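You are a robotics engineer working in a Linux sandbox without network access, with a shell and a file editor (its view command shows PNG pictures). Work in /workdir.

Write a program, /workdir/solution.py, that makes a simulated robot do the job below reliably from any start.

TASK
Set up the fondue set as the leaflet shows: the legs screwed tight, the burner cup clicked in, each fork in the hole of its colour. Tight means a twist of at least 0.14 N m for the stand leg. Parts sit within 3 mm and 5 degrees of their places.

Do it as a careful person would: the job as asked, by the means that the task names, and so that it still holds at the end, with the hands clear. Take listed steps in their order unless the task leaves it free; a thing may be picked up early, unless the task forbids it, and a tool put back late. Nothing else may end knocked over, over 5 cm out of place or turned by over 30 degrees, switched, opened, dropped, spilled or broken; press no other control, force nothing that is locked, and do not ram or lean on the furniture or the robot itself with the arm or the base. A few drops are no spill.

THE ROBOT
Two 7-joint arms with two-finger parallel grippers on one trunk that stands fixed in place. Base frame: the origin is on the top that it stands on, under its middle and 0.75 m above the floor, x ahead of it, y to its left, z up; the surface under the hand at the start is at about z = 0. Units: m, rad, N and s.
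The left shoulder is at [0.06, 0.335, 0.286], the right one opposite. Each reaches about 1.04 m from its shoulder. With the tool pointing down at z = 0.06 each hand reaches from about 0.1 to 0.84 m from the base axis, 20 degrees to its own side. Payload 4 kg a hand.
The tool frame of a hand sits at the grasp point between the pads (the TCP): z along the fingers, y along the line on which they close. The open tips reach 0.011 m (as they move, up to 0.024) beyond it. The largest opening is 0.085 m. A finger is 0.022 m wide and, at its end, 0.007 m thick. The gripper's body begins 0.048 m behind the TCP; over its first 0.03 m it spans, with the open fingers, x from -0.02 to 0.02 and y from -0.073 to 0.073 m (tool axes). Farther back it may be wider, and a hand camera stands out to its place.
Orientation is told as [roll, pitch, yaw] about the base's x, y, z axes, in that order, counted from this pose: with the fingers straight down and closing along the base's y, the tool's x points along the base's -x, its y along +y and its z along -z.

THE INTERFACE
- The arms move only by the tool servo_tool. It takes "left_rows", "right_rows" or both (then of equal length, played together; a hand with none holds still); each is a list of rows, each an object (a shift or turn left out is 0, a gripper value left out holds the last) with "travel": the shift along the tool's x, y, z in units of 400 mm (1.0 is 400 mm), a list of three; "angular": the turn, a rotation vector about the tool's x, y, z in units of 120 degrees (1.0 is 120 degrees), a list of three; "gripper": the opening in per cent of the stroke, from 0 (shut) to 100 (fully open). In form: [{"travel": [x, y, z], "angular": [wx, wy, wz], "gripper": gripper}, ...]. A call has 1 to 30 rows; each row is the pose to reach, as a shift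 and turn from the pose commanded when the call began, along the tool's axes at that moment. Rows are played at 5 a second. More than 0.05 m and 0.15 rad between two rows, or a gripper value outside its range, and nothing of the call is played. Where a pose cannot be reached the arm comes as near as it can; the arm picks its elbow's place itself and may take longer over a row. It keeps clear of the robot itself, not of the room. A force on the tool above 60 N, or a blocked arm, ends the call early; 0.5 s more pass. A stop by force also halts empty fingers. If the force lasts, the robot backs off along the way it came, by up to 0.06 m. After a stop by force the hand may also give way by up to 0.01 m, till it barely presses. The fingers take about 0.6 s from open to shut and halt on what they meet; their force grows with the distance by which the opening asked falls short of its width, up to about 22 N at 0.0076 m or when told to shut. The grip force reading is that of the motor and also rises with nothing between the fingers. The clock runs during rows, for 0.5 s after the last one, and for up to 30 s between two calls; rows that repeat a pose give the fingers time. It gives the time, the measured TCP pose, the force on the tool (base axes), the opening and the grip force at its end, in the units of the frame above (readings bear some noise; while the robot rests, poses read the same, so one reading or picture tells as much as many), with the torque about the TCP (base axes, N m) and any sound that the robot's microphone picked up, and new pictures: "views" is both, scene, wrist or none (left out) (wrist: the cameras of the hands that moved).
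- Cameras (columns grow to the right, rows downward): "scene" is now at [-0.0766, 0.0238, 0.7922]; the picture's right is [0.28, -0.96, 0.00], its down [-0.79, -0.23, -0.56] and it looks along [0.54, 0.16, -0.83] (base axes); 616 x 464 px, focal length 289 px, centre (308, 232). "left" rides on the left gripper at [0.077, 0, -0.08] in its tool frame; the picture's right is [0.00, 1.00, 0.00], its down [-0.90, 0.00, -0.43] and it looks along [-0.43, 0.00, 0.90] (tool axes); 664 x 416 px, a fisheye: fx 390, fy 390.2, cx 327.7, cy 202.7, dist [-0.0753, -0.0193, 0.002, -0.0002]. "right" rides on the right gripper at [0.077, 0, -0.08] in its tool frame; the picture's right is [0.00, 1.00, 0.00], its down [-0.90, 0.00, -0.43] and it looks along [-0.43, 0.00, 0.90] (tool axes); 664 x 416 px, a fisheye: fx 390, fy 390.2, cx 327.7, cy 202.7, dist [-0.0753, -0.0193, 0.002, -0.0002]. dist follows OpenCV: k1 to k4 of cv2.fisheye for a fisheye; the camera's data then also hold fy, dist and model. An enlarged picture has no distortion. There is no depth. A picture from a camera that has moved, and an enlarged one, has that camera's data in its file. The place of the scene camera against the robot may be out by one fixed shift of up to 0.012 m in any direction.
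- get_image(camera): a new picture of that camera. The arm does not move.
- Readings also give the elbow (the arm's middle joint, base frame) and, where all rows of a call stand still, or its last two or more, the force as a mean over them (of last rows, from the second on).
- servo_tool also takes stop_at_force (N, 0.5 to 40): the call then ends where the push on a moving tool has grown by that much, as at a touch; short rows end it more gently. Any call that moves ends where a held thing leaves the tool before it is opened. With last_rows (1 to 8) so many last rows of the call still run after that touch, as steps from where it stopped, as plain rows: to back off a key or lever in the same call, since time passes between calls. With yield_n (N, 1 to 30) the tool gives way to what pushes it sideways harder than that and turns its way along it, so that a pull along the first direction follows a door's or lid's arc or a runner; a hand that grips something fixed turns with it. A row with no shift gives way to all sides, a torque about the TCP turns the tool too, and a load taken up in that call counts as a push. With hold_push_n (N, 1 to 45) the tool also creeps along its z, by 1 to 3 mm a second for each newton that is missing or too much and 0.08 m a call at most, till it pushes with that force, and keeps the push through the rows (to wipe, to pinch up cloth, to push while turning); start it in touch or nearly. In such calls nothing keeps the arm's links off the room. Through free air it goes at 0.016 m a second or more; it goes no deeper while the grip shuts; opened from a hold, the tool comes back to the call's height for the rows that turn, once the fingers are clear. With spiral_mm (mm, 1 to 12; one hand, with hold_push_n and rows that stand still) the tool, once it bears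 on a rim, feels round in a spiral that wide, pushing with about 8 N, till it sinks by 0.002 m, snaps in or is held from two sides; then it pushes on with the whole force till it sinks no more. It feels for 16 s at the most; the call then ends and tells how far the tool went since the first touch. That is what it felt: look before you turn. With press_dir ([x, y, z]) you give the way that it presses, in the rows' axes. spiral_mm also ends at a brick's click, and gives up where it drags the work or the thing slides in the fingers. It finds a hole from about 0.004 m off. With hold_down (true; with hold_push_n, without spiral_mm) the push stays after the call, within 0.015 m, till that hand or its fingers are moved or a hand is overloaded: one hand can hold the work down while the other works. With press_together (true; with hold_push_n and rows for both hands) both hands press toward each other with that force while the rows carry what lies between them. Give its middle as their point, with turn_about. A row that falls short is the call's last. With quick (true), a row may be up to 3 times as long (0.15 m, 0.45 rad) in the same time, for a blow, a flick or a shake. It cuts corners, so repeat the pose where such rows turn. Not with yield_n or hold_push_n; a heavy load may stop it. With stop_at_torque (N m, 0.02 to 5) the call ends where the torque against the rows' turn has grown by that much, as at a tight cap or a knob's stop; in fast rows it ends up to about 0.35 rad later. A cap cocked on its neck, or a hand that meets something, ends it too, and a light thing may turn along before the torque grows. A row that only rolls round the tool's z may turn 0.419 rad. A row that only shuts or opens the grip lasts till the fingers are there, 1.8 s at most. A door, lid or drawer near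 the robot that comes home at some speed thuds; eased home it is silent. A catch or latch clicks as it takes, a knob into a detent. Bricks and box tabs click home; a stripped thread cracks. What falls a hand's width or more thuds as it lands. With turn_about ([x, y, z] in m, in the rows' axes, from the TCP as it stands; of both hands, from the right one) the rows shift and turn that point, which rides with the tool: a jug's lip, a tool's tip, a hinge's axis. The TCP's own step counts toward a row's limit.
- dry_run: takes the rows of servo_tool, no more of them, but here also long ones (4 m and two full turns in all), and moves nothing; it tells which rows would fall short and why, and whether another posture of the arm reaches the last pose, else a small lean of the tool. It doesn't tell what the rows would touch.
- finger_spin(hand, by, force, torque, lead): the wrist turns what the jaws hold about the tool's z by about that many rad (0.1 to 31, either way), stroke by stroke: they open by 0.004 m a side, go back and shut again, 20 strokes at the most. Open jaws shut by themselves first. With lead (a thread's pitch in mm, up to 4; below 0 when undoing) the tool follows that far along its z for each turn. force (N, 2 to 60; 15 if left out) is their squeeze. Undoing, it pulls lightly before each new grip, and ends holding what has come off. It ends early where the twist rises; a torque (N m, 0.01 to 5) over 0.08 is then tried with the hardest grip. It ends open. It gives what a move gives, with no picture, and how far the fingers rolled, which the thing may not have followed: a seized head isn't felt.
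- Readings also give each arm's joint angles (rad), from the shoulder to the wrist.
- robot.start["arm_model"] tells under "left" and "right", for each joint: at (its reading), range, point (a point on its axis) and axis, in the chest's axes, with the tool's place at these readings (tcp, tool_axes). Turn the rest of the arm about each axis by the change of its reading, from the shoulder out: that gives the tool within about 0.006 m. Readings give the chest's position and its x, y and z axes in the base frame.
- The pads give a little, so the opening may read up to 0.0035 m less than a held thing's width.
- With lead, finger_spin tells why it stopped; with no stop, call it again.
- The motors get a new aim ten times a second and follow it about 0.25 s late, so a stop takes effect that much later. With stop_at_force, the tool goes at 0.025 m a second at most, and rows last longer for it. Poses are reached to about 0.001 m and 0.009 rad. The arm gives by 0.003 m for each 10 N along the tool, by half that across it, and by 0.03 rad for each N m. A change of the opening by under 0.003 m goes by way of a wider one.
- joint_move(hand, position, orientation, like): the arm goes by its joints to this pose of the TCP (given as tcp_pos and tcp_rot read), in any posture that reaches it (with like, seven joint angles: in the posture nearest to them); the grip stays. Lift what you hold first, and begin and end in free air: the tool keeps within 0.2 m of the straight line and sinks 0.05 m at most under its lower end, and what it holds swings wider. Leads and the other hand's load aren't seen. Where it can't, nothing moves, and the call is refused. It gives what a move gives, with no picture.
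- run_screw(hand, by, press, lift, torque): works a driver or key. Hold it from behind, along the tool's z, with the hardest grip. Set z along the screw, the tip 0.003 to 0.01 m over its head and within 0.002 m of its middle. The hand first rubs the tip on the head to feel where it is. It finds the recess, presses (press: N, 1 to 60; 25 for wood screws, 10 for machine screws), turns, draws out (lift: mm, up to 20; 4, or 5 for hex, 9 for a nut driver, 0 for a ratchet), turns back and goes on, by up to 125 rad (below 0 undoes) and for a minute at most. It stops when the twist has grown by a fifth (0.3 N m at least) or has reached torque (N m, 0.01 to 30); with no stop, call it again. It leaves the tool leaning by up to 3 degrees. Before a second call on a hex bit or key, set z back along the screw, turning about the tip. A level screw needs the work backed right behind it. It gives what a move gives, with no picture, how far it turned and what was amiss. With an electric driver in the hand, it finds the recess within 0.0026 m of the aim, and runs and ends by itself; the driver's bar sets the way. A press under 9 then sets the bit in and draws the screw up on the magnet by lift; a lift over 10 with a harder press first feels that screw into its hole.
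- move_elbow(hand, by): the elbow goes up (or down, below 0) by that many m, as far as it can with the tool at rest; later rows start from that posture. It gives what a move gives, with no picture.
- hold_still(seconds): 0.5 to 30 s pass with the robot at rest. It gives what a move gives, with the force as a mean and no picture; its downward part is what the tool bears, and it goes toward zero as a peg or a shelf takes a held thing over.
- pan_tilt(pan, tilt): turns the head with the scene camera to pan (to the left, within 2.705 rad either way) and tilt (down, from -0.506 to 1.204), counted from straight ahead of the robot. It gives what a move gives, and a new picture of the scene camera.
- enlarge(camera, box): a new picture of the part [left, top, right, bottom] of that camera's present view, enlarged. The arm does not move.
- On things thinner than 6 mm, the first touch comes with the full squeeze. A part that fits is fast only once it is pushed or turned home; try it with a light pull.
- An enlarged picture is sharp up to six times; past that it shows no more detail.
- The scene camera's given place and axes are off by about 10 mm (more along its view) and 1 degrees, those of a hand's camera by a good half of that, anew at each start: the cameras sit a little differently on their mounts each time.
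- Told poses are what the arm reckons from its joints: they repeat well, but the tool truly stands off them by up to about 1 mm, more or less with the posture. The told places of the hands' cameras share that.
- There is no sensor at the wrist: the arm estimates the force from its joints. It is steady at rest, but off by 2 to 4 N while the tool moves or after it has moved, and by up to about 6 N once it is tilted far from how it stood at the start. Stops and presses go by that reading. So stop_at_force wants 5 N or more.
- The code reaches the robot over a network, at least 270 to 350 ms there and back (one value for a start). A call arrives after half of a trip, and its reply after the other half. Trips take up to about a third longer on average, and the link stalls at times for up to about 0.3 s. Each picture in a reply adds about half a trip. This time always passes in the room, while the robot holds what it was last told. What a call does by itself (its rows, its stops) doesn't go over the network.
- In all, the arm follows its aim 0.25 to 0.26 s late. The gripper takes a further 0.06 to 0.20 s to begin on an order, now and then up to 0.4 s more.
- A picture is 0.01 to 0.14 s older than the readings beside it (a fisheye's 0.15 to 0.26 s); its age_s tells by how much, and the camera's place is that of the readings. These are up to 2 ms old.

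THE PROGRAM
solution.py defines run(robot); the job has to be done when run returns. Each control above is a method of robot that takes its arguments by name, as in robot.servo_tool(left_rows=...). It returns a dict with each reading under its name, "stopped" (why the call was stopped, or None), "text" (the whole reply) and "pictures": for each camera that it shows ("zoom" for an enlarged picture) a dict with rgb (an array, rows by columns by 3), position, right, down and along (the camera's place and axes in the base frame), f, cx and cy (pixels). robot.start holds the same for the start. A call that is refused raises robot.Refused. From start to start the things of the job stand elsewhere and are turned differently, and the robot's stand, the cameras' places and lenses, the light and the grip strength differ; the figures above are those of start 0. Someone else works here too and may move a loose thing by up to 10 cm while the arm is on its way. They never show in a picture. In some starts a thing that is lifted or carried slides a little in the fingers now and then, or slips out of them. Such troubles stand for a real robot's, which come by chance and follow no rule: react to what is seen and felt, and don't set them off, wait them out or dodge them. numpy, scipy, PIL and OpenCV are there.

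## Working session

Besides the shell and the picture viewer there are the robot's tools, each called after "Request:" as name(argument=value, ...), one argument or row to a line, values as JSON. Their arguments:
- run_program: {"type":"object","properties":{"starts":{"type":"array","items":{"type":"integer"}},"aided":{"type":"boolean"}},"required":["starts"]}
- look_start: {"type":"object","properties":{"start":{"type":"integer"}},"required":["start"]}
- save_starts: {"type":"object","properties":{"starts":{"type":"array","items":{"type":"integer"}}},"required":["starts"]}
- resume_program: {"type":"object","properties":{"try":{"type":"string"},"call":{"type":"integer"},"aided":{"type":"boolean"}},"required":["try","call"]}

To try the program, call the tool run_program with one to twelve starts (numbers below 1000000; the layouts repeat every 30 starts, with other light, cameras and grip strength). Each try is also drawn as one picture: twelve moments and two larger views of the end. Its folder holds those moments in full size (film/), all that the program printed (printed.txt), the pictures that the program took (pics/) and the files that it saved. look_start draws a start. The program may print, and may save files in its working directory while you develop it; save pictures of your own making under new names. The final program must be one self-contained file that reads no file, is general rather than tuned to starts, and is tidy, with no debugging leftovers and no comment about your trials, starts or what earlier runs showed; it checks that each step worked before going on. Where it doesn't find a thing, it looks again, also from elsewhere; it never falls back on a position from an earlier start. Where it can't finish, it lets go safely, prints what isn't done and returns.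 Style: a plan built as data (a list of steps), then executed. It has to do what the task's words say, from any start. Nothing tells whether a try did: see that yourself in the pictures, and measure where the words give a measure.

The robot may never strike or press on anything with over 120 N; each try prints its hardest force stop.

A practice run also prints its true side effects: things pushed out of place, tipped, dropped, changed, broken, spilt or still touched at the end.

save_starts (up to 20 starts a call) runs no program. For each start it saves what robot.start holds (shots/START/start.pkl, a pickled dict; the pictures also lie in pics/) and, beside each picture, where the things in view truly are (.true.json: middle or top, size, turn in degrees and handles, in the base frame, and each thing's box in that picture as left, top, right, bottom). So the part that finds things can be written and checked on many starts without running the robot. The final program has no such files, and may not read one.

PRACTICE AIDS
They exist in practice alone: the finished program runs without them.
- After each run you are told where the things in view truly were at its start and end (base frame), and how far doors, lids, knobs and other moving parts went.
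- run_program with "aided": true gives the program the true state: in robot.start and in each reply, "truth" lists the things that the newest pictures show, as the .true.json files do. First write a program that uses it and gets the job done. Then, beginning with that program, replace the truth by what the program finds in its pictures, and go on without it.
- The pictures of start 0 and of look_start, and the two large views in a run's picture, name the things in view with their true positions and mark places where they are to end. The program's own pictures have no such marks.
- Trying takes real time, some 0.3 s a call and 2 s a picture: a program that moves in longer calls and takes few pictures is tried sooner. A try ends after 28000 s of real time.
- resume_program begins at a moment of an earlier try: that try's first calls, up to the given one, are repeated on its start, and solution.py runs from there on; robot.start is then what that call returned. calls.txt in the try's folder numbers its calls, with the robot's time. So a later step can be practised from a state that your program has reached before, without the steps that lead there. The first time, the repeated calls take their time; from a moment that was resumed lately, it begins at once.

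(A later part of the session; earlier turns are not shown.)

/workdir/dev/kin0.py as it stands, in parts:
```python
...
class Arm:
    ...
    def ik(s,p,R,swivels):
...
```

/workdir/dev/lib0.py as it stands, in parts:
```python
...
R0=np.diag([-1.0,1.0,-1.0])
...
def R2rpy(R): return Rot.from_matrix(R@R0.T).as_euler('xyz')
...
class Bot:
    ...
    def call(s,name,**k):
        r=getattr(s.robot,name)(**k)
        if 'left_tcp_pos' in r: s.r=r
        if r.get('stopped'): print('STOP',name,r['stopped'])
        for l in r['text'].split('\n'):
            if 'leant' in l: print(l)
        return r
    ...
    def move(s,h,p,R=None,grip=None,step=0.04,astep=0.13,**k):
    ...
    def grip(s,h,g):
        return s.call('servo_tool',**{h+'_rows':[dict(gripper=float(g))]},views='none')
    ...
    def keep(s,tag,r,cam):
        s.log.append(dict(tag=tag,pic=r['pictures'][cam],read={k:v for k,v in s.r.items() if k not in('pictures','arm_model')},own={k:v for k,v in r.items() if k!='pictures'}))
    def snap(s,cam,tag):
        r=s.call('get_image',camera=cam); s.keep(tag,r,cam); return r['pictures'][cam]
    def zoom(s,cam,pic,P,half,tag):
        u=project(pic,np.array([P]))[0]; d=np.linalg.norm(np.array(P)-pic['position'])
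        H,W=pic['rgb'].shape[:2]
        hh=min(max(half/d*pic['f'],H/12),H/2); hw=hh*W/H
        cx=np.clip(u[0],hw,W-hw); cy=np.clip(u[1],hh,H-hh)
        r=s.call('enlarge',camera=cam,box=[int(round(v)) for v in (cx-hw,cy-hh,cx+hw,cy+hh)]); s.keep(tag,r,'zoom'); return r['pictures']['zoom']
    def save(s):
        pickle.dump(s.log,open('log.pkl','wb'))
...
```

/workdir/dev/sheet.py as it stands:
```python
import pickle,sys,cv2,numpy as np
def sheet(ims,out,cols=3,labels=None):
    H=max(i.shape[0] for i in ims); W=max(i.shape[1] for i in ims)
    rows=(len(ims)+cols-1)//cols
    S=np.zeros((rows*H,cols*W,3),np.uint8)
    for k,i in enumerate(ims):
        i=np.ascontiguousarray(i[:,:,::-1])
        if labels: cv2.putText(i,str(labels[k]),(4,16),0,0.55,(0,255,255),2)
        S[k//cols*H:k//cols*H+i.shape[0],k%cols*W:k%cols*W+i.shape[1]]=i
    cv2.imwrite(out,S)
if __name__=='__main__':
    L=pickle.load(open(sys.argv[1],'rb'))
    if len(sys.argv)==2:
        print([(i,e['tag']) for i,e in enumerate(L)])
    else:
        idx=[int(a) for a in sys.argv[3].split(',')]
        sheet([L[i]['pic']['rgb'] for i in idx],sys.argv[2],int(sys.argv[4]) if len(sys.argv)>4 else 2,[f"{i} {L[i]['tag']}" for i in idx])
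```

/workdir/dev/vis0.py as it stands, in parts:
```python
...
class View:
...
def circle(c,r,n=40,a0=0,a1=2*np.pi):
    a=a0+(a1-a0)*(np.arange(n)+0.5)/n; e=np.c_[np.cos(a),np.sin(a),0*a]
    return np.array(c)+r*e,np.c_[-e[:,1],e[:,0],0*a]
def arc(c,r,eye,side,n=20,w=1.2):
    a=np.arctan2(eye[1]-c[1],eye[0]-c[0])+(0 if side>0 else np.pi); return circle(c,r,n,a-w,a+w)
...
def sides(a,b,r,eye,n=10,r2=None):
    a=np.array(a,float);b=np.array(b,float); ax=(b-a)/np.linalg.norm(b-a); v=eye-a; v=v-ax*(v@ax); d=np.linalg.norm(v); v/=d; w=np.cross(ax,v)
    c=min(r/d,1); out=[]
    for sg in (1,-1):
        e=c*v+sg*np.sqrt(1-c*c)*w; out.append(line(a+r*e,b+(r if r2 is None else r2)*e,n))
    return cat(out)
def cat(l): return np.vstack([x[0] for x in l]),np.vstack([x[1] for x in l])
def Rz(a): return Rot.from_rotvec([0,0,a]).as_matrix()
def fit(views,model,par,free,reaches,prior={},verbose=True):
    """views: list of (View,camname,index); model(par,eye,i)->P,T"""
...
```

View /workdir/v/a.png

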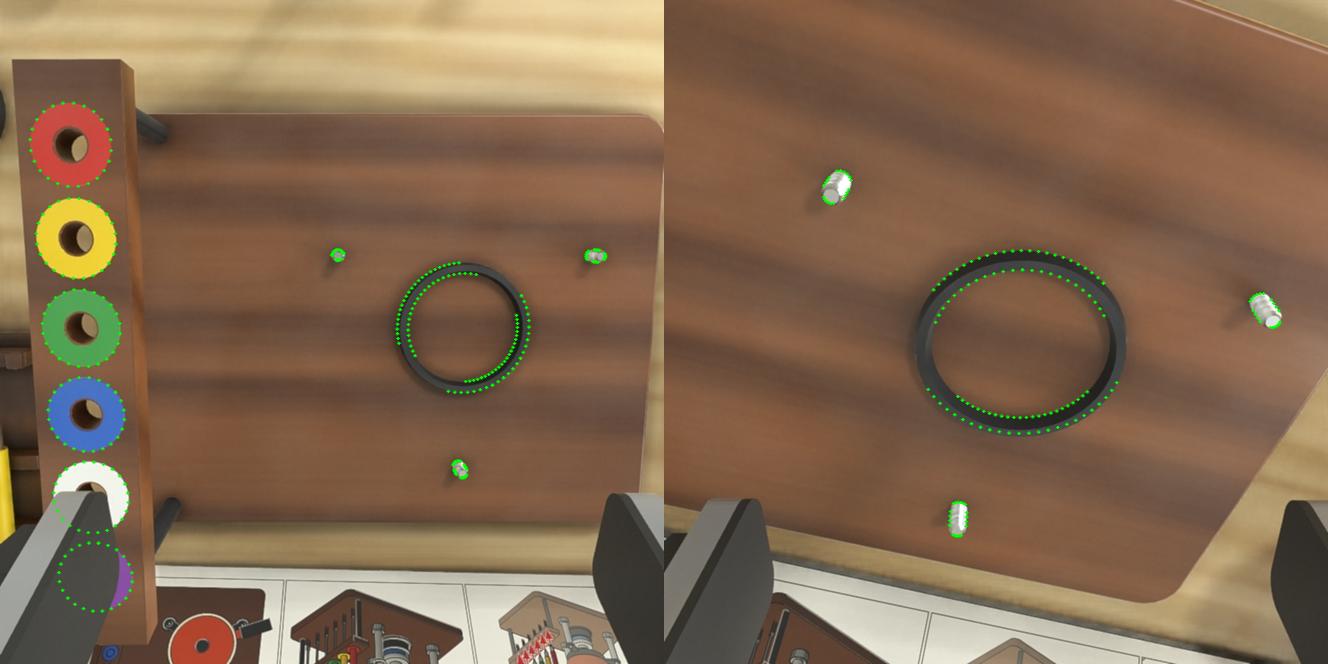

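```bash
cd /workdir/dev; cat > m3.py <<'EOF'
from vis0 import *
from sheet import sheet
L=pickle.load(open('../runs/006_start3/log.pkl','rb')); L5=pickle.load(open('../runs/005_start3/log.pkl','rb'))
def board(q,eye,i):
    R=Rz(q['yaw']); c=np.array([q['x'],q['y'],0]); e=R.T@(eye-c); l=[]
    for k in range(6): l.append(circle([(k-2.5)*.031,-.155,q['hz']],q['dr'],24)); l.append(circle([(k-2.5)*.031,-.155,q['hz']],q['hr'],12))
    l.append(arc([0,0,q['rz']],q['ro2'],e,-1,24)); l.append(arc([0,0,q['rz']],q['ri2'],e,1,24))
    l.append(arc([0,0,q['bz']],q['ro'],e,1,24,0.9)); l.append(arc([0,0,q['bz']],q['ri'],e,-1,24,0.9))
    for k in range(3):
        s=.075*np.array([np.cos(k*2.0944),np.sin(k*2.0944),0])
        l.append(arc(s+[0,0,q['sz']],q['st'],e,-1,6,1.0)); l.append(arc(s+[0,0,q['bz']],q['sr'],e,1,6,1.0))
        l.append(sides(s+[0,0,q['bz']+.001],s+[0,0,q['sz']-.002],q['sr'],e,4))
    P,T=cat(l); return P@R.T+c,T@R.T
q=pickle.load(open('q006.pkl','rb')); q.update(rz=.023,ro2=.034,ri2=.0285,ri=.0285,bz=.018,sz=.03,hr=.0057,yaw=0)
R=[(View(L[i]['pic']),'R',i) for i in (1,3,5,7,9,11)]; Lf=[(View(L[i]['pic']),'L',i) for i in (23,25,27,29)]
cam=lambda c:[c+k for k in 'xyzabc']
pr={k:0.01 for k in cam('R')+cam('L')}
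q,ims=fit(R+Lf,board,q,['x','y','dr','hr','rz','ro','ri','ro2','ri2','bz','sz','st','sr']+cam('R')+cam('L'),[4,3,2],pr)
C={k:q[k] for k in cam('R')+cam('L')}; pickle.dump(C,open('cam3.pkl','wb'))
out=[ims[5]]
def axi(spec):
    def m(q,eye,i):
        l=[];c=np.array([q['x'],q['y'],0]); g=lambda v:q[v] if isinstance(v,str) else v
        for r,z,side in spec:
            if side=='s': l.append(sides(c+[0,0,g(z[0])],c+[0,0,g(z[1])],g(r),eye))
            else: l.append(circle(c+[0,0,g(z)],g(r),40) if side==0 else arc(c+[0,0,g(z)],g(r),eye,side,20))
        return cat(l)
    return m
def go(name,views,m,par,fixed=(),show=-1):
    print(name)
    p=dict(C); p.update(par)
    p,_=fit(views,m,p,['x','y']+(['yaw'] if 'yaw' in par else []),[12,8,5],verbose=False)
    p,ims=fit(views,m,p,[k for k in par if k not in fixed],[6,4,3,2],{k:.003 for k in par if k!='yaw'})
    out.append(ims[show])
V=lambda LL,c,*ii:[(View(LL[i]['pic']),c,i) for i in ii]
go('leg',V(L,'L',31,33,35),axi([('rf',0,1),('rf2','zf',0),('rs',(.022,.07),'s'),('rs','zs',0),('rp',(.081,.087),'s'),('rt','zt',0)]),dict(x=.204,y=-.231,rf=.013,rf2=.0125,zf=.016,rs=.009,zs=.079,rp=.004,rt=.0025,zt=.093),show=1)
go('cup',V(L5,'R',13,15),axi([('ro',0,1),('ro','z',-1),('ri','z2',0),('ro',(.004,.02),'s')]),dict(x=.283,y=-.427,ro=.028,z=.023,ri=.0235,z2=.024))
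go('tin',V(L,'L',37),axi([('r',0,1),('rg',.038,0),('rt',.038,0),('r',(.006,.028),'s'),('r','l0',1),('r','l1',1)]),dict(x=.19,y=-.364,r=.0225,rg=.0155,rt=.021,l0=.004,l1=.03))
go('damper',V(L5,'R',17,19),axi([('r',0,1),('rd','zd',0),('rc','z',1),('ri','z',0),('r','z1',1)]),dict(x=.43,y=-.709,r=.026,rd=.0245,zd=.010,rc=.0115,ri=.009,z=.018,z1=.007))
go('pot',V(L5,'L',1,3),axi([('ro','z',0),('ri','z',0),('rb','zb',1)]),dict(x=.4515,y=.049,ro=.058,ri=.054,z=.061,rb=.053,zb=.008))
go('crock',V(L5,'L',9,11),axi([('rf','zf',1),('ro','z',0),('ri','z',0),('rb','zb',-1)]),dict(x=.208,y=.238,rf=.059,zf=.049,ro=.054,ri=.050,z=.058,rb=.038,zb=.005))
go('lid',V(L,'R',17,19,21),axi([('r','z',0),('rk','zk',-1),('rk','zk0',1)]),dict(x=.12,y=-.528,r=.054,z=.008,rk=.012,zk=.036,zk0=.024))
def ring(q,eye,i):
    c=np.array([q['x'],q['y'],0]); l=[arc(c+[0,0,q['z']],q['ro'],eye,-1,30),arc(c+[0,0,q['z']],q['ri'],eye,1,30),arc(c,q['ro'],eye,1,20,.8),arc(c,q['ri'],eye,-1,20,.8)]
    for k in range(3):
        a=q['yaw']+k*2.0944; s=c+q['R']*np.array([np.cos(a),np.sin(a),0])
        l+=[arc(s+[0,0,q['ze']],q['re'],eye,-1,12),arc(s+[0,0,q['ze']],q['rh'],eye,1,8),arc(s,q['re'],eye,1,12),arc(s,q['rh'],eye,-1,8,.8)]
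    return cat(l)
go('ring',V(L5,'L',5,7),ring,dict(x=.283,y=.053,yaw=0.07,z=.016,ro=.047,ri=.04,R=.075,re=.0105,rh=.0045,ze=.006))
sheet([cv2.resize(i,(600,600),interpolation=cv2.INTER_AREA) for i in out],'../v/a.png',3)
EOF
time python3 m3.py
```

```text
n 2271 med|r| 0.36 {'x': 394.32, 'y': -160.49, 'dr': 13.62, 'hr': 5.82, 'rz': 20.38, 'ro': 34.08, 'ri': 28.36, 'ro2': 33.54, 'ri2': 28.94, 'bz': 17.47, 'sz': 29.0, 'st': 2.03, 'sr': 3.08, 'Rx': -3.56, 'Ry': -4.63, 'Rz': 2.38, 'Ra': -0.69, 'Rb': -6.86, 'Rc': -0.63, 'Lx': -2.74, 'Ly': -0.74, 'Lz': 0.87, 'La': 6.32, 'Lb': 1.78, 'Lc': -5.72}
leg
n 212 med|r| 0.52 {'x': 204.9, 'y': -230.91, 'rf': 13.6, 'rf2': 12.51, 'zf': 15.85, 'rs': 8.68, 'zs': 78.44, 'rp': 4.03, 'rt': 2.23, 'zt': 92.86}
cup
n 149 med|r| 0.26 {'x': 281.56, 'y': -426.32, 'ro': 27.84, 'z': 23.09, 'ri': 23.04, 'z2': 24.16}
tin
n 150 med|r| 0.29 {'x': 190.94, 'y': -360.51, 'r': 22.45, 'rg': 15.75, 'rt': 21.18, 'l0': 5.37, 'l1': 30.9}
damper
n 236 med|r| 0.23 {'x': 429.27, 'y': -708.27, 'r': 26.27, 'rd': 25.0, 'zd': 9.38, 'rc': 12.01, 'ri': 8.9, 'z': 17.45, 'z1': 6.58}
pot
n 194 med|r| 0.22 {'x': 450.65, 'y': 49.21, 'ro': 57.87, 'ri': 53.73, 'z': 59.68, 'rb': 53.12, 'zb': 11.25}
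crock
n 242 med|r| 0.16 {'x': 208.72, 'y': 237.7, 'rf': 59.21, 'zf': 48.34, 'ro': 53.41, 'ri': 49.58, 'z': 56.33, 'rb': 40.29, 'zb': 2.08}
lid
n 239 med|r| 0.38 {'x': 119.75, 'y': -526.96, 'r': 53.91, 'z': 8.83, 'rk': 11.76, 'zk': 34.74, 'zk0': 24.79}
ring
n 165 med|r| 0.45 {'x': 279.94, 'y': 53.09, 'yaw': 85.18, 'z': 15.83, 'ro': 46.21, 'ri': 39.96, 'R': 75.62, 're': 10.68, 'rh': 4.86, 'ze': 5.34}
real	0m8.719s
user	0m11.526s
sys	0m0.188s
```

View /workdir/v/a.png

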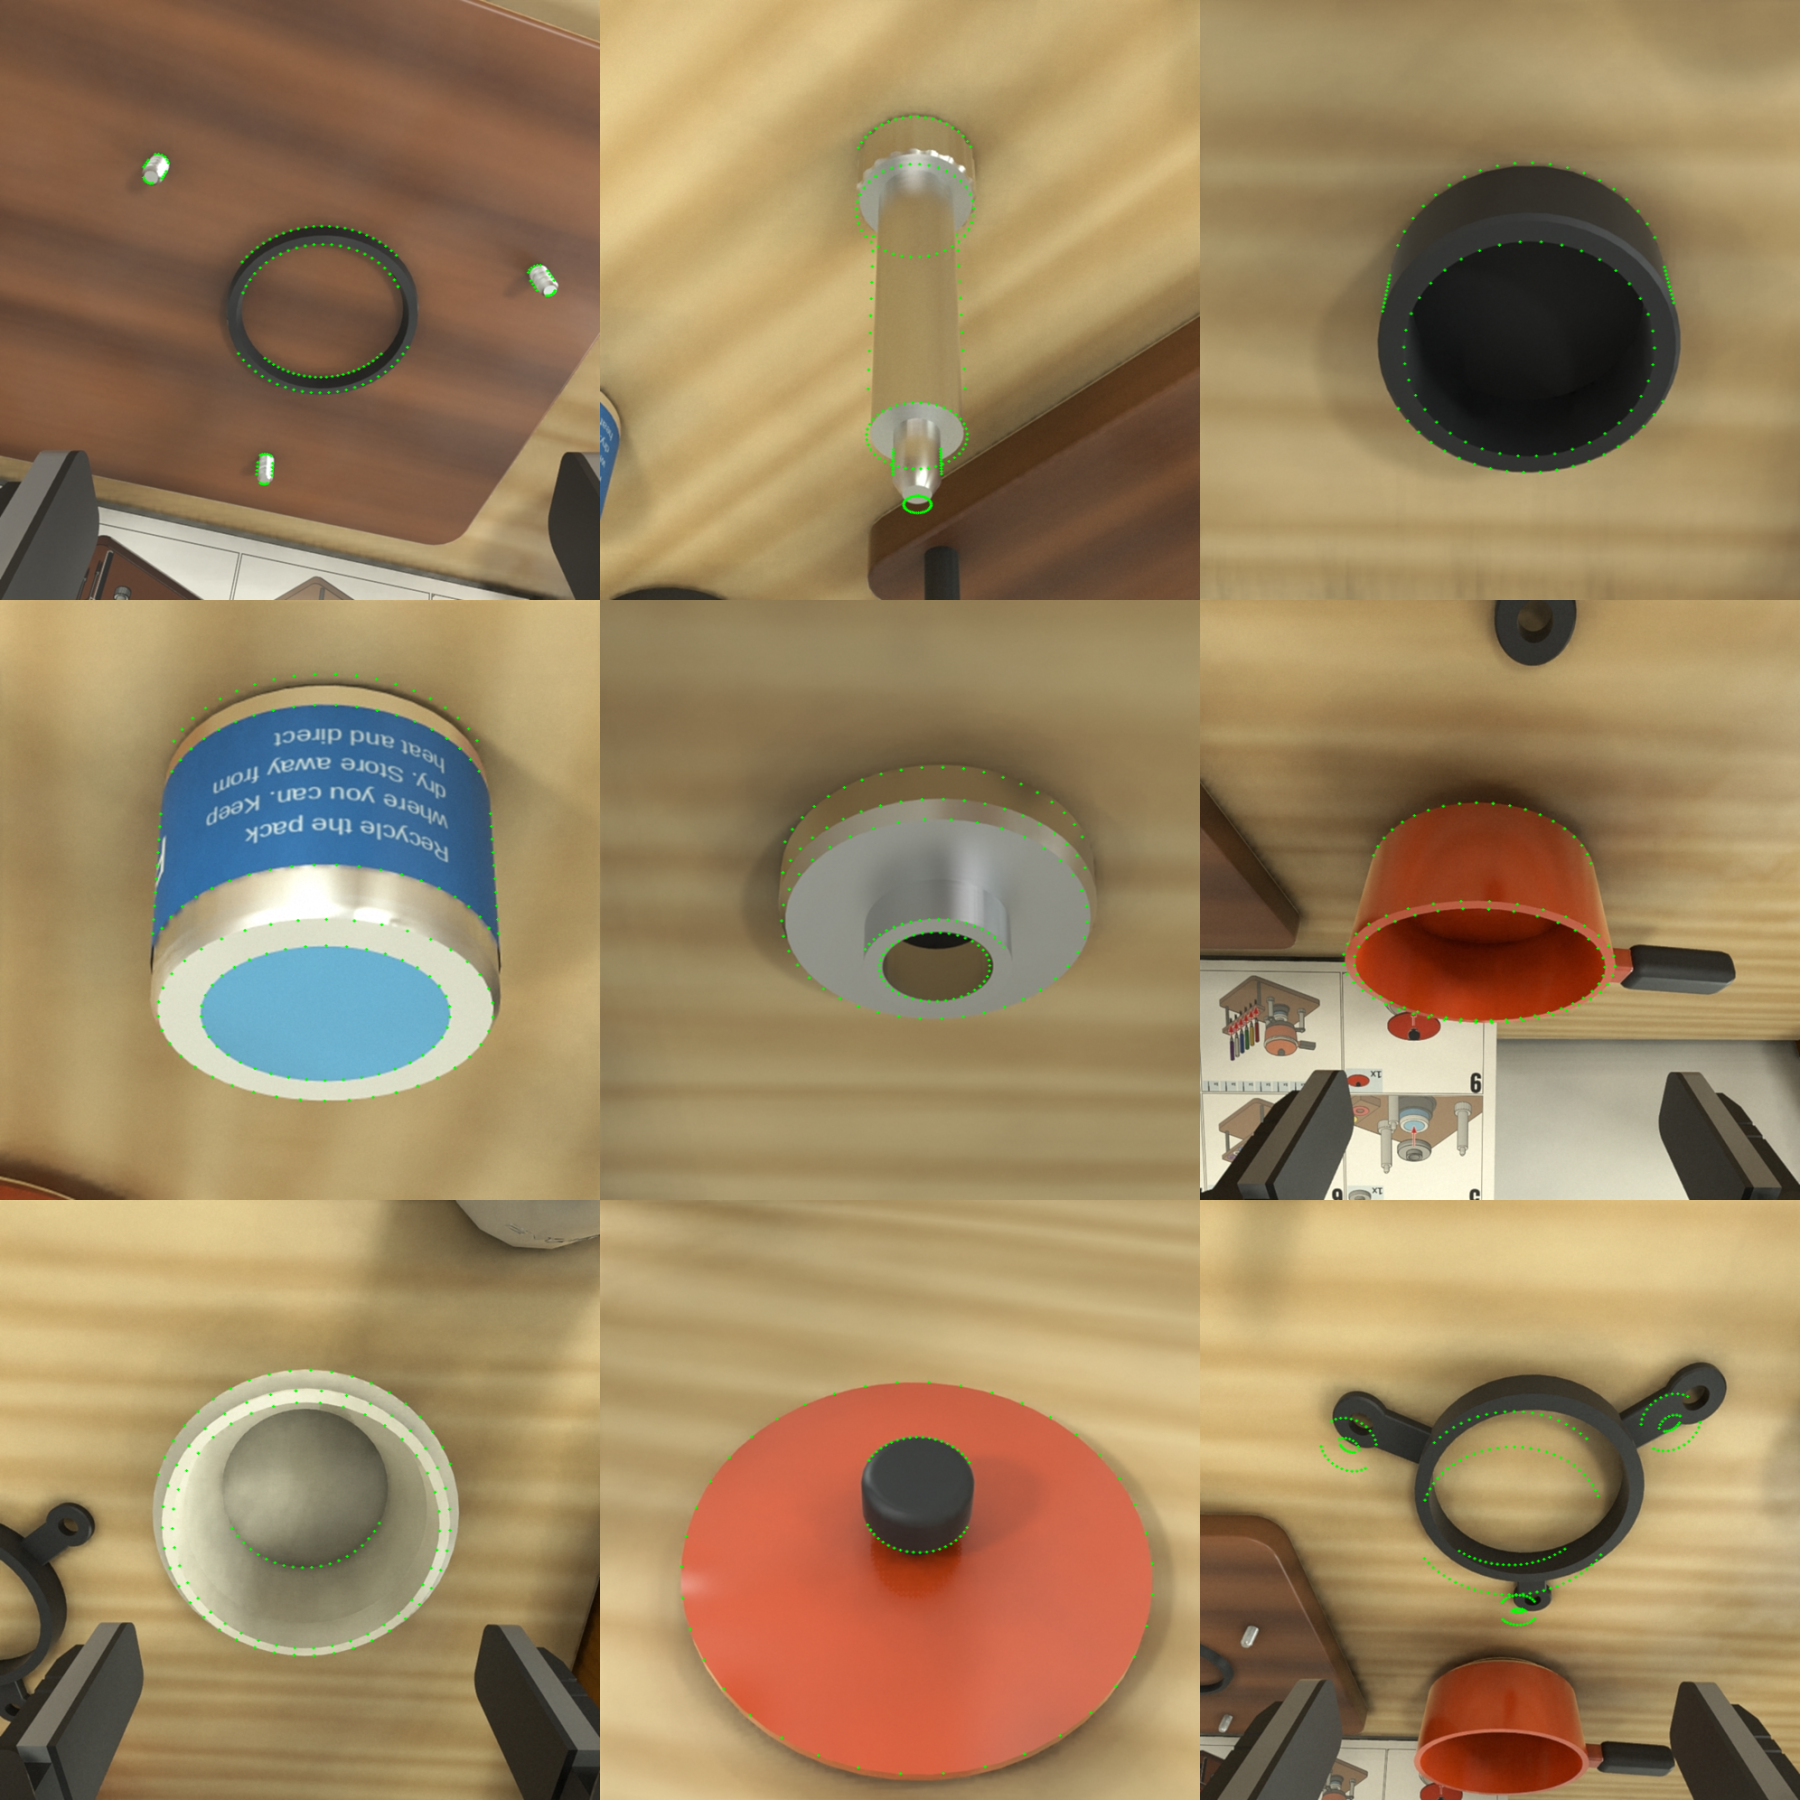

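```bash
cd /workdir
cat > dev/lib1.py <<'EOF'
class Bot2(Bot):
    def __init__(s,robot):
        Bot.__init__(s,robot)
        np.set_printoptions(precision=4,suppress=True,linewidth=200)
        m=robot.start.get('arm_model') or MODEL
        s.arms={h:Arm(m[h],np.array([0,0,0.2858])) for h in ('left','right')}
    def jm(b,h,p,R,sw=(0,-0.3,0.3)):
        q0=np.array(b.r[h+'_joint angles'])
        Q=b.arms[h].ik(np.array(p),R,np.array(sw))
        Q=Q[Q[:,5]>0] if len(Q) else Q
        if len(Q)==0: print('noik',h,p); return False
        q=Q[np.argmin(np.abs(Q-q0).sum(1))]
        try: r=b.call('joint_move',hand=h,position=list(map(float,p)),orientation=list(map(float,R2rpy(R))),like=list(map(float,q)))
        except b.robot.Refused as e: print('REFUSED',h,p,e,q0,q); return False
        return True
    def say(b,r,h,tag=''):
        keep=[l for l in r['text'].split('\n') if not l.startswith(('left_','right_','chest','head','clock'))]
        q=b.r
        print(tag,q['clock'],q[h+'_tcp_pos'],q[h+'_tcp_rot'],'F',q[h+'_wrist_force'],'T',q[h+'_ft_torque'],'op',q[h+'_opening'],q[h+'_grasp_force'],'q7',q[h+'_joint angles'][6],'|'.join(keep))
    def truth(b,h,*names):
        r=b.call('get_image',camera=h); b.keep('t',r,h)
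        print('   truth',[(t['name'],t['centre'],t['yaw'],t['tilt'],t['foot_top_z']) for t in r.get('truth',[]) if any(n in t['name'] for n in names)])
        return r
    def rows(b,h,rows,**k):
        return b.call('servo_tool',**{h+'_rows':rows},views='none',**k)
EOF
python3 - <<'EOF'
import pickle
d=pickle.load(open('/workdir/shots/3/start.pkl','rb'))
open('/workdir/dev/lib1.py','a').write('MODEL='+repr(d['arm_model'])+'\n')
EOF
cat > dev/e3.py <<'EOF'
def run(robot):
    b=Bot2(robot)
    h='right'
    b.jm('left',[0.42,0.2,0.3],R0)
    b.jm(h,[0.3,-0.25,0.25],Rz(0.8)@R0)
    for hh in ('left','right'):
        for g in (100,50,12):
            b.grip(hh,g); b.call('hold_still',seconds=0.5)
            for box in ([120,230,340,416],[330,230,550,416]) if g==100 else ([200,230,460,416],):
                r=b.call('enlarge',camera=hh,box=box); b.keep(f'{hh}{g}',r,'zoom')
    b.grip(h,50)
    leg=np.array([0.204,-0.231,0]); B=np.array([0.3943,-0.1604,0]); stud=B+[-0.0375,0.06495,0]
    Y=Rz(1.2)@R0
    b.jm(h,leg+[0,0,0.16],Y)
    b.move(h,leg+[0,0,0.062],Y,step=0.015); b.move(h,leg+[0,0,0.062],Y)
    b.say(b.grip(h,0),h,'grip')
    b.say(b.move(h,leg+[0,0,0.16],Y,step=0.015),h,'lift')
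    b.jm(h,stud+[0,0,0.16],Y)
    b.move(h,stud+[0,0,0.10],Y,step=0.015); b.say(b.move(h,stud+[0,0,0.10],Y),h,'hover')
    pic=b.snap(h,'hover'); b.zoom(h,pic,stud+[0,0,0.05],0.03,'hover')
    b.truth(h,'leg')
    b.say(b.move(h,stud+[0,0,0.07],Y,step=0.001,stop_at_force=6),h,'down')
    b.truth(h,'leg')
    b.say(b.rows(h,[{}]*5,hold_push_n=8,spiral_mm=3),h,'spiral')
    b.truth(h,'leg')
    for i in range(3):
        r=b.call('finger_spin',hand=h,by=12,force=22,torque=0.2,lead=1.5); b.say(r,h,'spin')
        b.truth(h,'leg','base')
    b.save()
EOF
cat dev/lib0.py dev/kin0.py dev/lib1.py dev/e3.py > solution.py
```

```text
(no output)
```

Request:
run_program(
  starts=[3],
  aided=true,
)

```text
start 3: the program ran to its end; ended at 78 s after 45 calls; force stops 0; side effects: fondue base is still touched; picture: runs/007_start3/film.png
truly, at the start (base frame, m): red fondue fork middle [0.448, -0.504, 0.022], turned -89.0 degrees; yellow fondue fork middle [0.446, -0.408, 0.022], turned -89.0 degrees; green fondue fork middle [0.449, -0.568, 0.022], turned -89.0 degrees; blue fondue fork middle [0.447, -0.472, 0.022], turned -89.0 degrees; white fondue fork middle [0.447, -0.44, 0.022], turned -89.0 degrees; purple fondue fork middle [0.448, -0.536, 0.022], turned -89.0 degrees; fuel tin middle [0.19, -0.364, 0.019], turned -53.0 degrees; burner damper middle [0.43, -0.709, 0.009], turned -1.0 degrees; pot ring middle [0.287, 0.062, 0.008], turned -85.0 degrees; fondue pot middle [0.456, 0.081, 0.031], turned 82.0 degrees; dip crock middle [0.208, 0.238, 0.029], turned 23.0 degrees; fondue lid middle [0.12, -0.528, 0.019], turned 34.0 degrees; stand leg middle [0.137, 0.001, 0.047], turned 54.0 degrees; stand leg middle [0.172, -0.127, 0.047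], turned 77.0 degrees; stand leg middle [0.204, -0.231, 0.047], turned -90.0 degrees; burner cup middle [0.283, -0.427, 0.012], turned 39.0 degrees
truly, at the end (base frame, m): red fondue fork middle [0.448, -0.504, 0.022], turned -89.0 degrees; yellow fondue fork middle [0.446, -0.408, 0.022], turned -89.0 degrees; green fondue fork middle [0.449, -0.568, 0.022], turned -89.0 degrees; blue fondue fork middle [0.447, -0.472, 0.022], turned -89.0 degrees; white fondue fork middle [0.447, -0.44, 0.022], turned -89.0 degrees; purple fondue fork middle [0.448, -0.536, 0.022], turned -89.0 degrees; fuel tin middle [0.19, -0.364, 0.019], turned -53.0 degrees; burner damper middle [0.43, -0.709, 0.009], turned -1.0 degrees; pot ring middle [0.287, 0.062, 0.008], turned -85.0 degrees; fondue pot middle [0.456, 0.081, 0.031], turned 82.0 degrees; dip crock middle [0.208, 0.238, 0.029], turned 23.0 degrees; stand leg middle [0.137, 0.001, 0.047], turned 54.0 degrees; stand leg middle [0.172, -0.127, 0.047], turned 77.0 degrees; stand leg middle [0.204, -0.231, 0.047], turned -90.0 degrees; burner cup middle [0.283, -0.427, 0.012], turned 39.0 degrees; fondue base middle [0.395, -0.202, 0.064], turned -90.0 degrees
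3]), ('stand leg', [0.172, -0.127, 0.047], 77.0, 0, [0.0, 0.093]), ('stand leg', [0.204, -0.231, 0.047], -90.0, 0, [0.0, 0.093])]
down 50.0 [0.3573, -0.0955, 0.0701] [0.002, 0.003, 1.199] F [1.1, -0.9, 0.0] T [0.17, 0.14, 0.01] op 0.0 24.0 q7 -2.597 right joints allow a turn about the tool's z of: [1.571, -6.283]
   truth [('stand leg', [0.137, 0.001, 0.047], 54.0, 0, [0.0, 0.093]), ('stand leg', [0.172, -0.127, 0.047], 77.0, 0, [0.0, 0.093]), ('stand leg', [0.204, -0.231, 0.047], -90.0, 0, [0.0, 0.093])]
spiral 69.0 [0.3564, -0.092, 0.0532] [0.0, 0.007, 1.197] F [0.3, -4.3, 9.2] T [-0.02, -0.04, -0.01] op 0.0 23.6 q7 -2.601 right joints allow a turn about the tool's z of: [1.571, -6.283]|the right tool went since the first touch: [-0.0009, 0.0032, -0.0001]
   truth [('stand leg', [0.137, 0.001, 0.047], 54.0, 0, [0.0, 0.093]), ('stand leg', [0.172, -0.127, 0.047], 77.0, 0, [0.0, 0.093]), ('stand leg', [0.204, -0.231, 0.047], -90.0, 0, [0.0, 0.093])]
STOP finger_spin the jaws are shut, and hold nothing
spin 72.0 [0.3564, -0.0921, 0.0533] [0.002, 0.003, 1.199] F [1.1, -0.5, 1.2] T [0.19, -0.05, -0.09] op 0.0 24.0 q7 -2.595 fingers rolled: 0.0|strokes: 0|stopped: the jaws are shut, and hold nothing
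   truth [('stand leg', [0.137, 0.001, 0.047], 54.0, 0, [0.0, 0.093]), ('stand leg', [0.172, -0.127, 0.047], 77.0, 0, [0.0, 0.093]), ('stand leg', [0.204, -0.231, 0.047], -90.0, 0, [0.0, 0.093]), ('fondue base', [0.395, -0.202, 0.064], -90.0, 0, [0.0, 0.128])]
STOP finger_spin the jaws are shut, and hold nothing
spin 74.9 [0.3564, -0.0921, 0.0533] [0.002, 0.003, 1.199] F [1.0, -0.4, 1.1] T [0.16, -0.06, -0.07] op 0.0 24.6 q7 -2.595 fingers rolled: 0.0|strokes: 0|stopped: the jaws are shut, and hold nothing
   truth [('stand leg', [0.137, 0.001, 0.047], 54.0, 0, [0.0, 0.093]), ('stand leg', [0.172, -0.127, 0.047], 77.0, 0, [0.0, 0.093]), ('stand leg', [0.204, -0.231, 0.047], -90.0, 0, [0.0, 0.093]), ('fondue base', [0.395, -0.202, 0.064], -90.0, 0, [0.0, 0.128])]
STOP finger_spin the jaws are shut, and hold nothing
spin 77.8 [0.3564, -0.0921, 0.0533] [0.002, 0.003, 1.199] F [1.1, -0.5, 1.2] T [0.17, -0.06, -0.06] op 0.0 24.3 q7 -2.595 fingers rolled: 0.0|strokes: 0|stopped: the jaws are shut, and hold nothing
   truth [('stand leg', [0.137, 0.001, 0.047], 54.0, 0, [0.0, 0.093]), ('stand leg', [0.172, -0.127, 0.047], 77.0, 0, [0.0, 0.093]), ('stand leg', [0.204, -0.231, 0.047], -90.0, 0, [0.0, 0.093]), ('fondue base', [0.395, -0.202, 0.064], -90.0, 0, [0.0, 0.128])]
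```

```bash
cd /workdir; cat runs/007_start3/printed.txt; python3 dev/sheet.py runs/007_start3/log.pkl;  python3 dev/sheet.py runs/007_start3/log.pkl v/a.png 4,6,7,9 2
```

```text
grip 33.7 [0.2043, -0.2313, 0.1365] [0.0, 0.002, 1.197] F [-0.5, -0.4, -1.0] T [0.21, -0.11, 0.0] op 0.0 24.2 q7 -2.538 right joints allow a turn about the tool's z of: [0.0, 0.0]
lift 34.9 [0.2037, -0.2315, 0.1604] [0.0, 0.0, 1.197] F [-0.6, 0.1, -0.6] T [0.21, -0.18, -0.13] op 0.0 24.4 q7 -2.529 right joints allow a turn about the tool's z of: [0.524, -5.76]
hover 40.1 [0.3565, -0.0961, 0.1004] [-0.007, 0.003, 1.197] F [0.4, -1.3, -0.3] T [0.41, -0.01, -0.02] op 0.0 23.8 q7 -2.616 right joints allow a turn about the tool's z of: [1.571, -6.283]
   truth [('stand leg', [0.137, 0.001, 0.047], 54.0, 0, [0.0, 0.093]), ('stand leg', [0.172, -0.127, 0.047], 77.0, 0, [0.0, 0.093]), ('stand leg', [0.204, -0.231, 0.047], -90.0, 0, [0.0, 0.093])]
down 50.0 [0.3573, -0.0955, 0.0701] [0.002, 0.003, 1.199] F [1.1, -0.9, 0.0] T [0.17, 0.14, 0.01] op 0.0 24.0 q7 -2.597 right joints allow a turn about the tool's z of: [1.571, -6.283]
   truth [('stand leg', [0.137, 0.001, 0.047], 54.0, 0, [0.0, 0.093]), ('stand leg', [0.172, -0.127, 0.047], 77.0, 0, [0.0, 0.093]), ('stand leg', [0.204, -0.231, 0.047], -90.0, 0, [0.0, 0.093])]
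spiral 69.0 [0.3564, -0.092, 0.0532] [0.0, 0.007, 1.197] F [0.3, -4.3, 9.2] T [-0.02, -0.04, -0.01] op 0.0 23.6 q7 -2.601 right joints allow a turn about the tool's z of: [1.571, -6.283]|the right tool went since the first touch: [-0.0009, 0.0032, -0.0001]
   truth [('stand leg', [0.137, 0.001, 0.047], 54.0, 0, [0.0, 0.093]), ('stand leg', [0.172, -0.127, 0.047], 77.0, 0, [0.0, 0.093]), ('stand leg', [0.204, -0.231, 0.047], -90.0, 0, [0.0, 0.093])]
STOP finger_spin the jaws are shut, and hold nothing
spin 72.0 [0.3564, -0.0921, 0.0533] [0.002, 0.003, 1.199] F [1.1, -0.5, 1.2] T [0.19, -0.05, -0.09] op 0.0 24.0 q7 -2.595 fingers rolled: 0.0|strokes: 0|stopped: the jaws are shut, and hold nothing
   truth [('stand leg', [0.137, 0.001, 0.047], 54.0, 0, [0.0, 0.093]), ('stand leg', [0.172, -0.127, 0.047], 77.0, 0, [0.0, 0.093]), ('stand leg', [0.204, -0.231, 0.047], -90.0, 0, [0.0, 0.093]), ('fondue base', [0.395, -0.202, 0.064], -90.0, 0, [0.0, 0.128])]
STOP finger_spin the jaws are shut, and hold nothing
spin 74.9 [0.3564, -0.0921, 0.0533] [0.002, 0.003, 1.199] F [1.0, -0.4, 1.1] T [0.16, -0.06, -0.07] op 0.0 24.6 q7 -2.595 fingers rolled: 0.0|strokes: 0|stopped: the jaws are shut, and hold nothing
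   truth [('stand leg', [0.137, 0.001, 0.047], 54.0, 0, [0.0, 0.093]), ('stand leg', [0.172, -0.127, 0.047], 77.0, 0, [0.0, 0.093]), ('stand leg', [0.204, -0.231, 0.047], -90.0, 0, [0.0, 0.093]), ('fondue base', [0.395, -0.202, 0.064], -90.0, 0, [0.0, 0.128])]
STOP finger_spin the jaws are shut, and hold nothing
spin 77.8 [0.3564, -0.0921, 0.0533] [0.002, 0.003, 1.199] F [1.1, -0.5, 1.2] T [0.17, -0.06, -0.06] op 0.0 24.3 q7 -2.595 fingers rolled: 0.0|strokes: 0|stopped: the jaws are shut, and hold nothing
   truth [('stand leg', [0.137, 0.001, 0.047], 54.0, 0, [0.0, 0.093]), ('stand leg', [0.172, -0.127, 0.047], 77.0, 0, [0.0, 0.093]), ('stand leg', [0.204, -0.231, 0.047], -90.0, 0, [0.0, 0.093]), ('fondue base', [0.395, -0.202, 0.064], -90.0, 0, [0.0, 0.128])]
[(0, 'left100'), (1, 'left100'), (2, 'left50'), (3, 'left12'), (4, 'right100'), (5, 'right100'), (6, 'right50'), (7, 'right12'), (8, 'hover'), (9, 'hover'), (10, 't'), (11, 't'), (12, 't'), (13, 't'), (14, 't'), (15, 't')]
```

View /workdir/v/a.png

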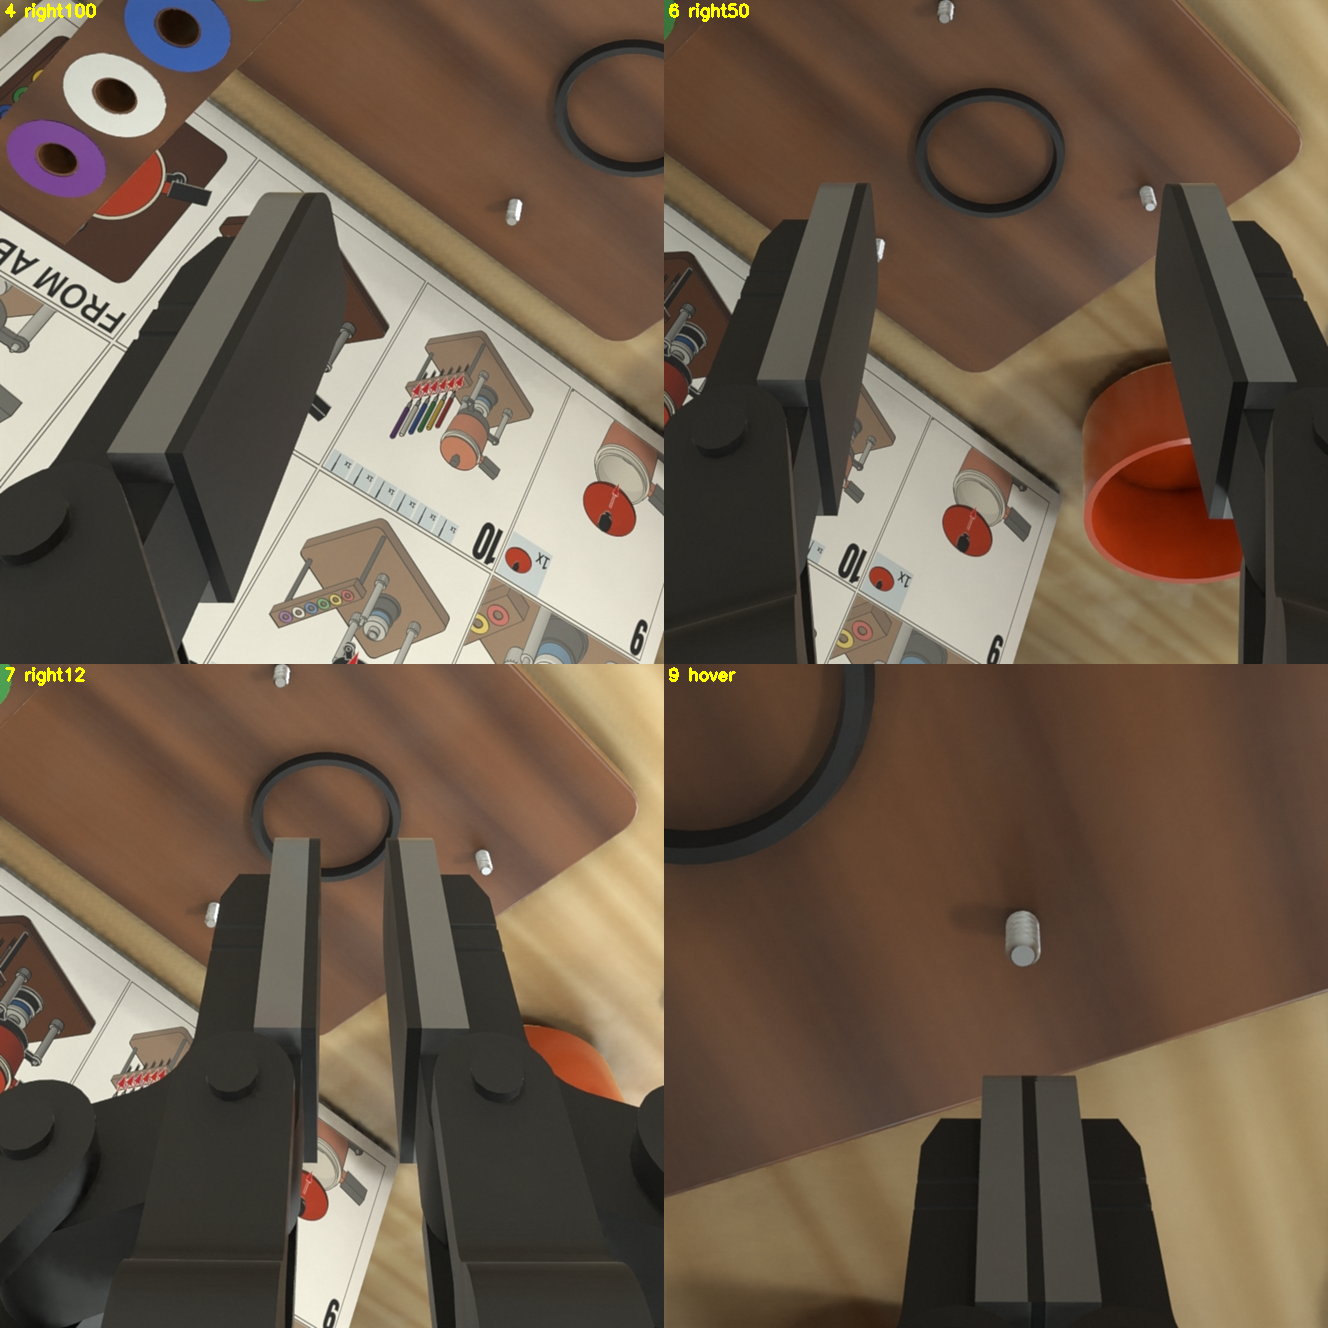

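```bash
cd /workdir; cat > dev/e3.py <<'EOF'
import time
def run(robot):
    b=Bot2(robot)
    h='right'; t0=time.time()
    b.jm('left',[0.42,0.2,0.3],R0)
    b.jm(h,[0.3,-0.25,0.25],Rz(0.8)@R0)
    b.grip(h,50)
    leg=np.array([0.137,0.001,0]); B=np.array([0.3943,-0.1604,0]); stud=B+[-0.0375,0.06495,0]
    Y=Rz(1.57)@R0
    b.jm(h,leg+[0,0,0.16],Y)
    print('real',time.time()-t0,b.r['clock'])
    b.move(h,leg+[0,0,0.062],Y,step=0.015); b.move(h,leg+[0,0,0.062],Y)
    b.say(b.grip(h,0),h,'grip')
    b.say(b.move(h,leg+[0,0,0.16],Y,step=0.015),h,'lift')
    b.jm(h,stud+[0,0,0.16],Y)
    b.move(h,stud+[0,0,0.10],Y,step=0.015); b.say(b.move(h,stud+[0,0,0.10],Y),h,'hover')
    print('real',time.time()-t0,b.r['clock'])
    pic=b.snap(h,'hover'); b.zoom(h,pic,stud+[0,0,0.05],0.03,'hover')
    print('real',time.time()-t0,b.r['clock'])
    b.say(b.move(h,stud+[0,0,0.07],Y,step=0.002,stop_at_force=6),h,'down')
    b.truth(h,'leg')
    b.say(b.rows(h,[{}]*5,hold_push_n=8,spiral_mm=3),h,'spiral')
    b.truth(h,'leg')
    print('real',time.time()-t0,b.r['clock'])
    for i in range(3):
        r=b.call('finger_spin',hand=h,by=12,force=22,torque=0.2,lead=1.0); b.say(r,h,'spin')
        print('real',time.time()-t0,b.r['clock'])
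        b.truth(h,'leg','base')
        if r['stopped']: break
    b.save()
EOF
cat dev/lib0.py dev/kin0.py dev/lib1.py dev/e3.py > solution.py
```

```text
(no output)
```

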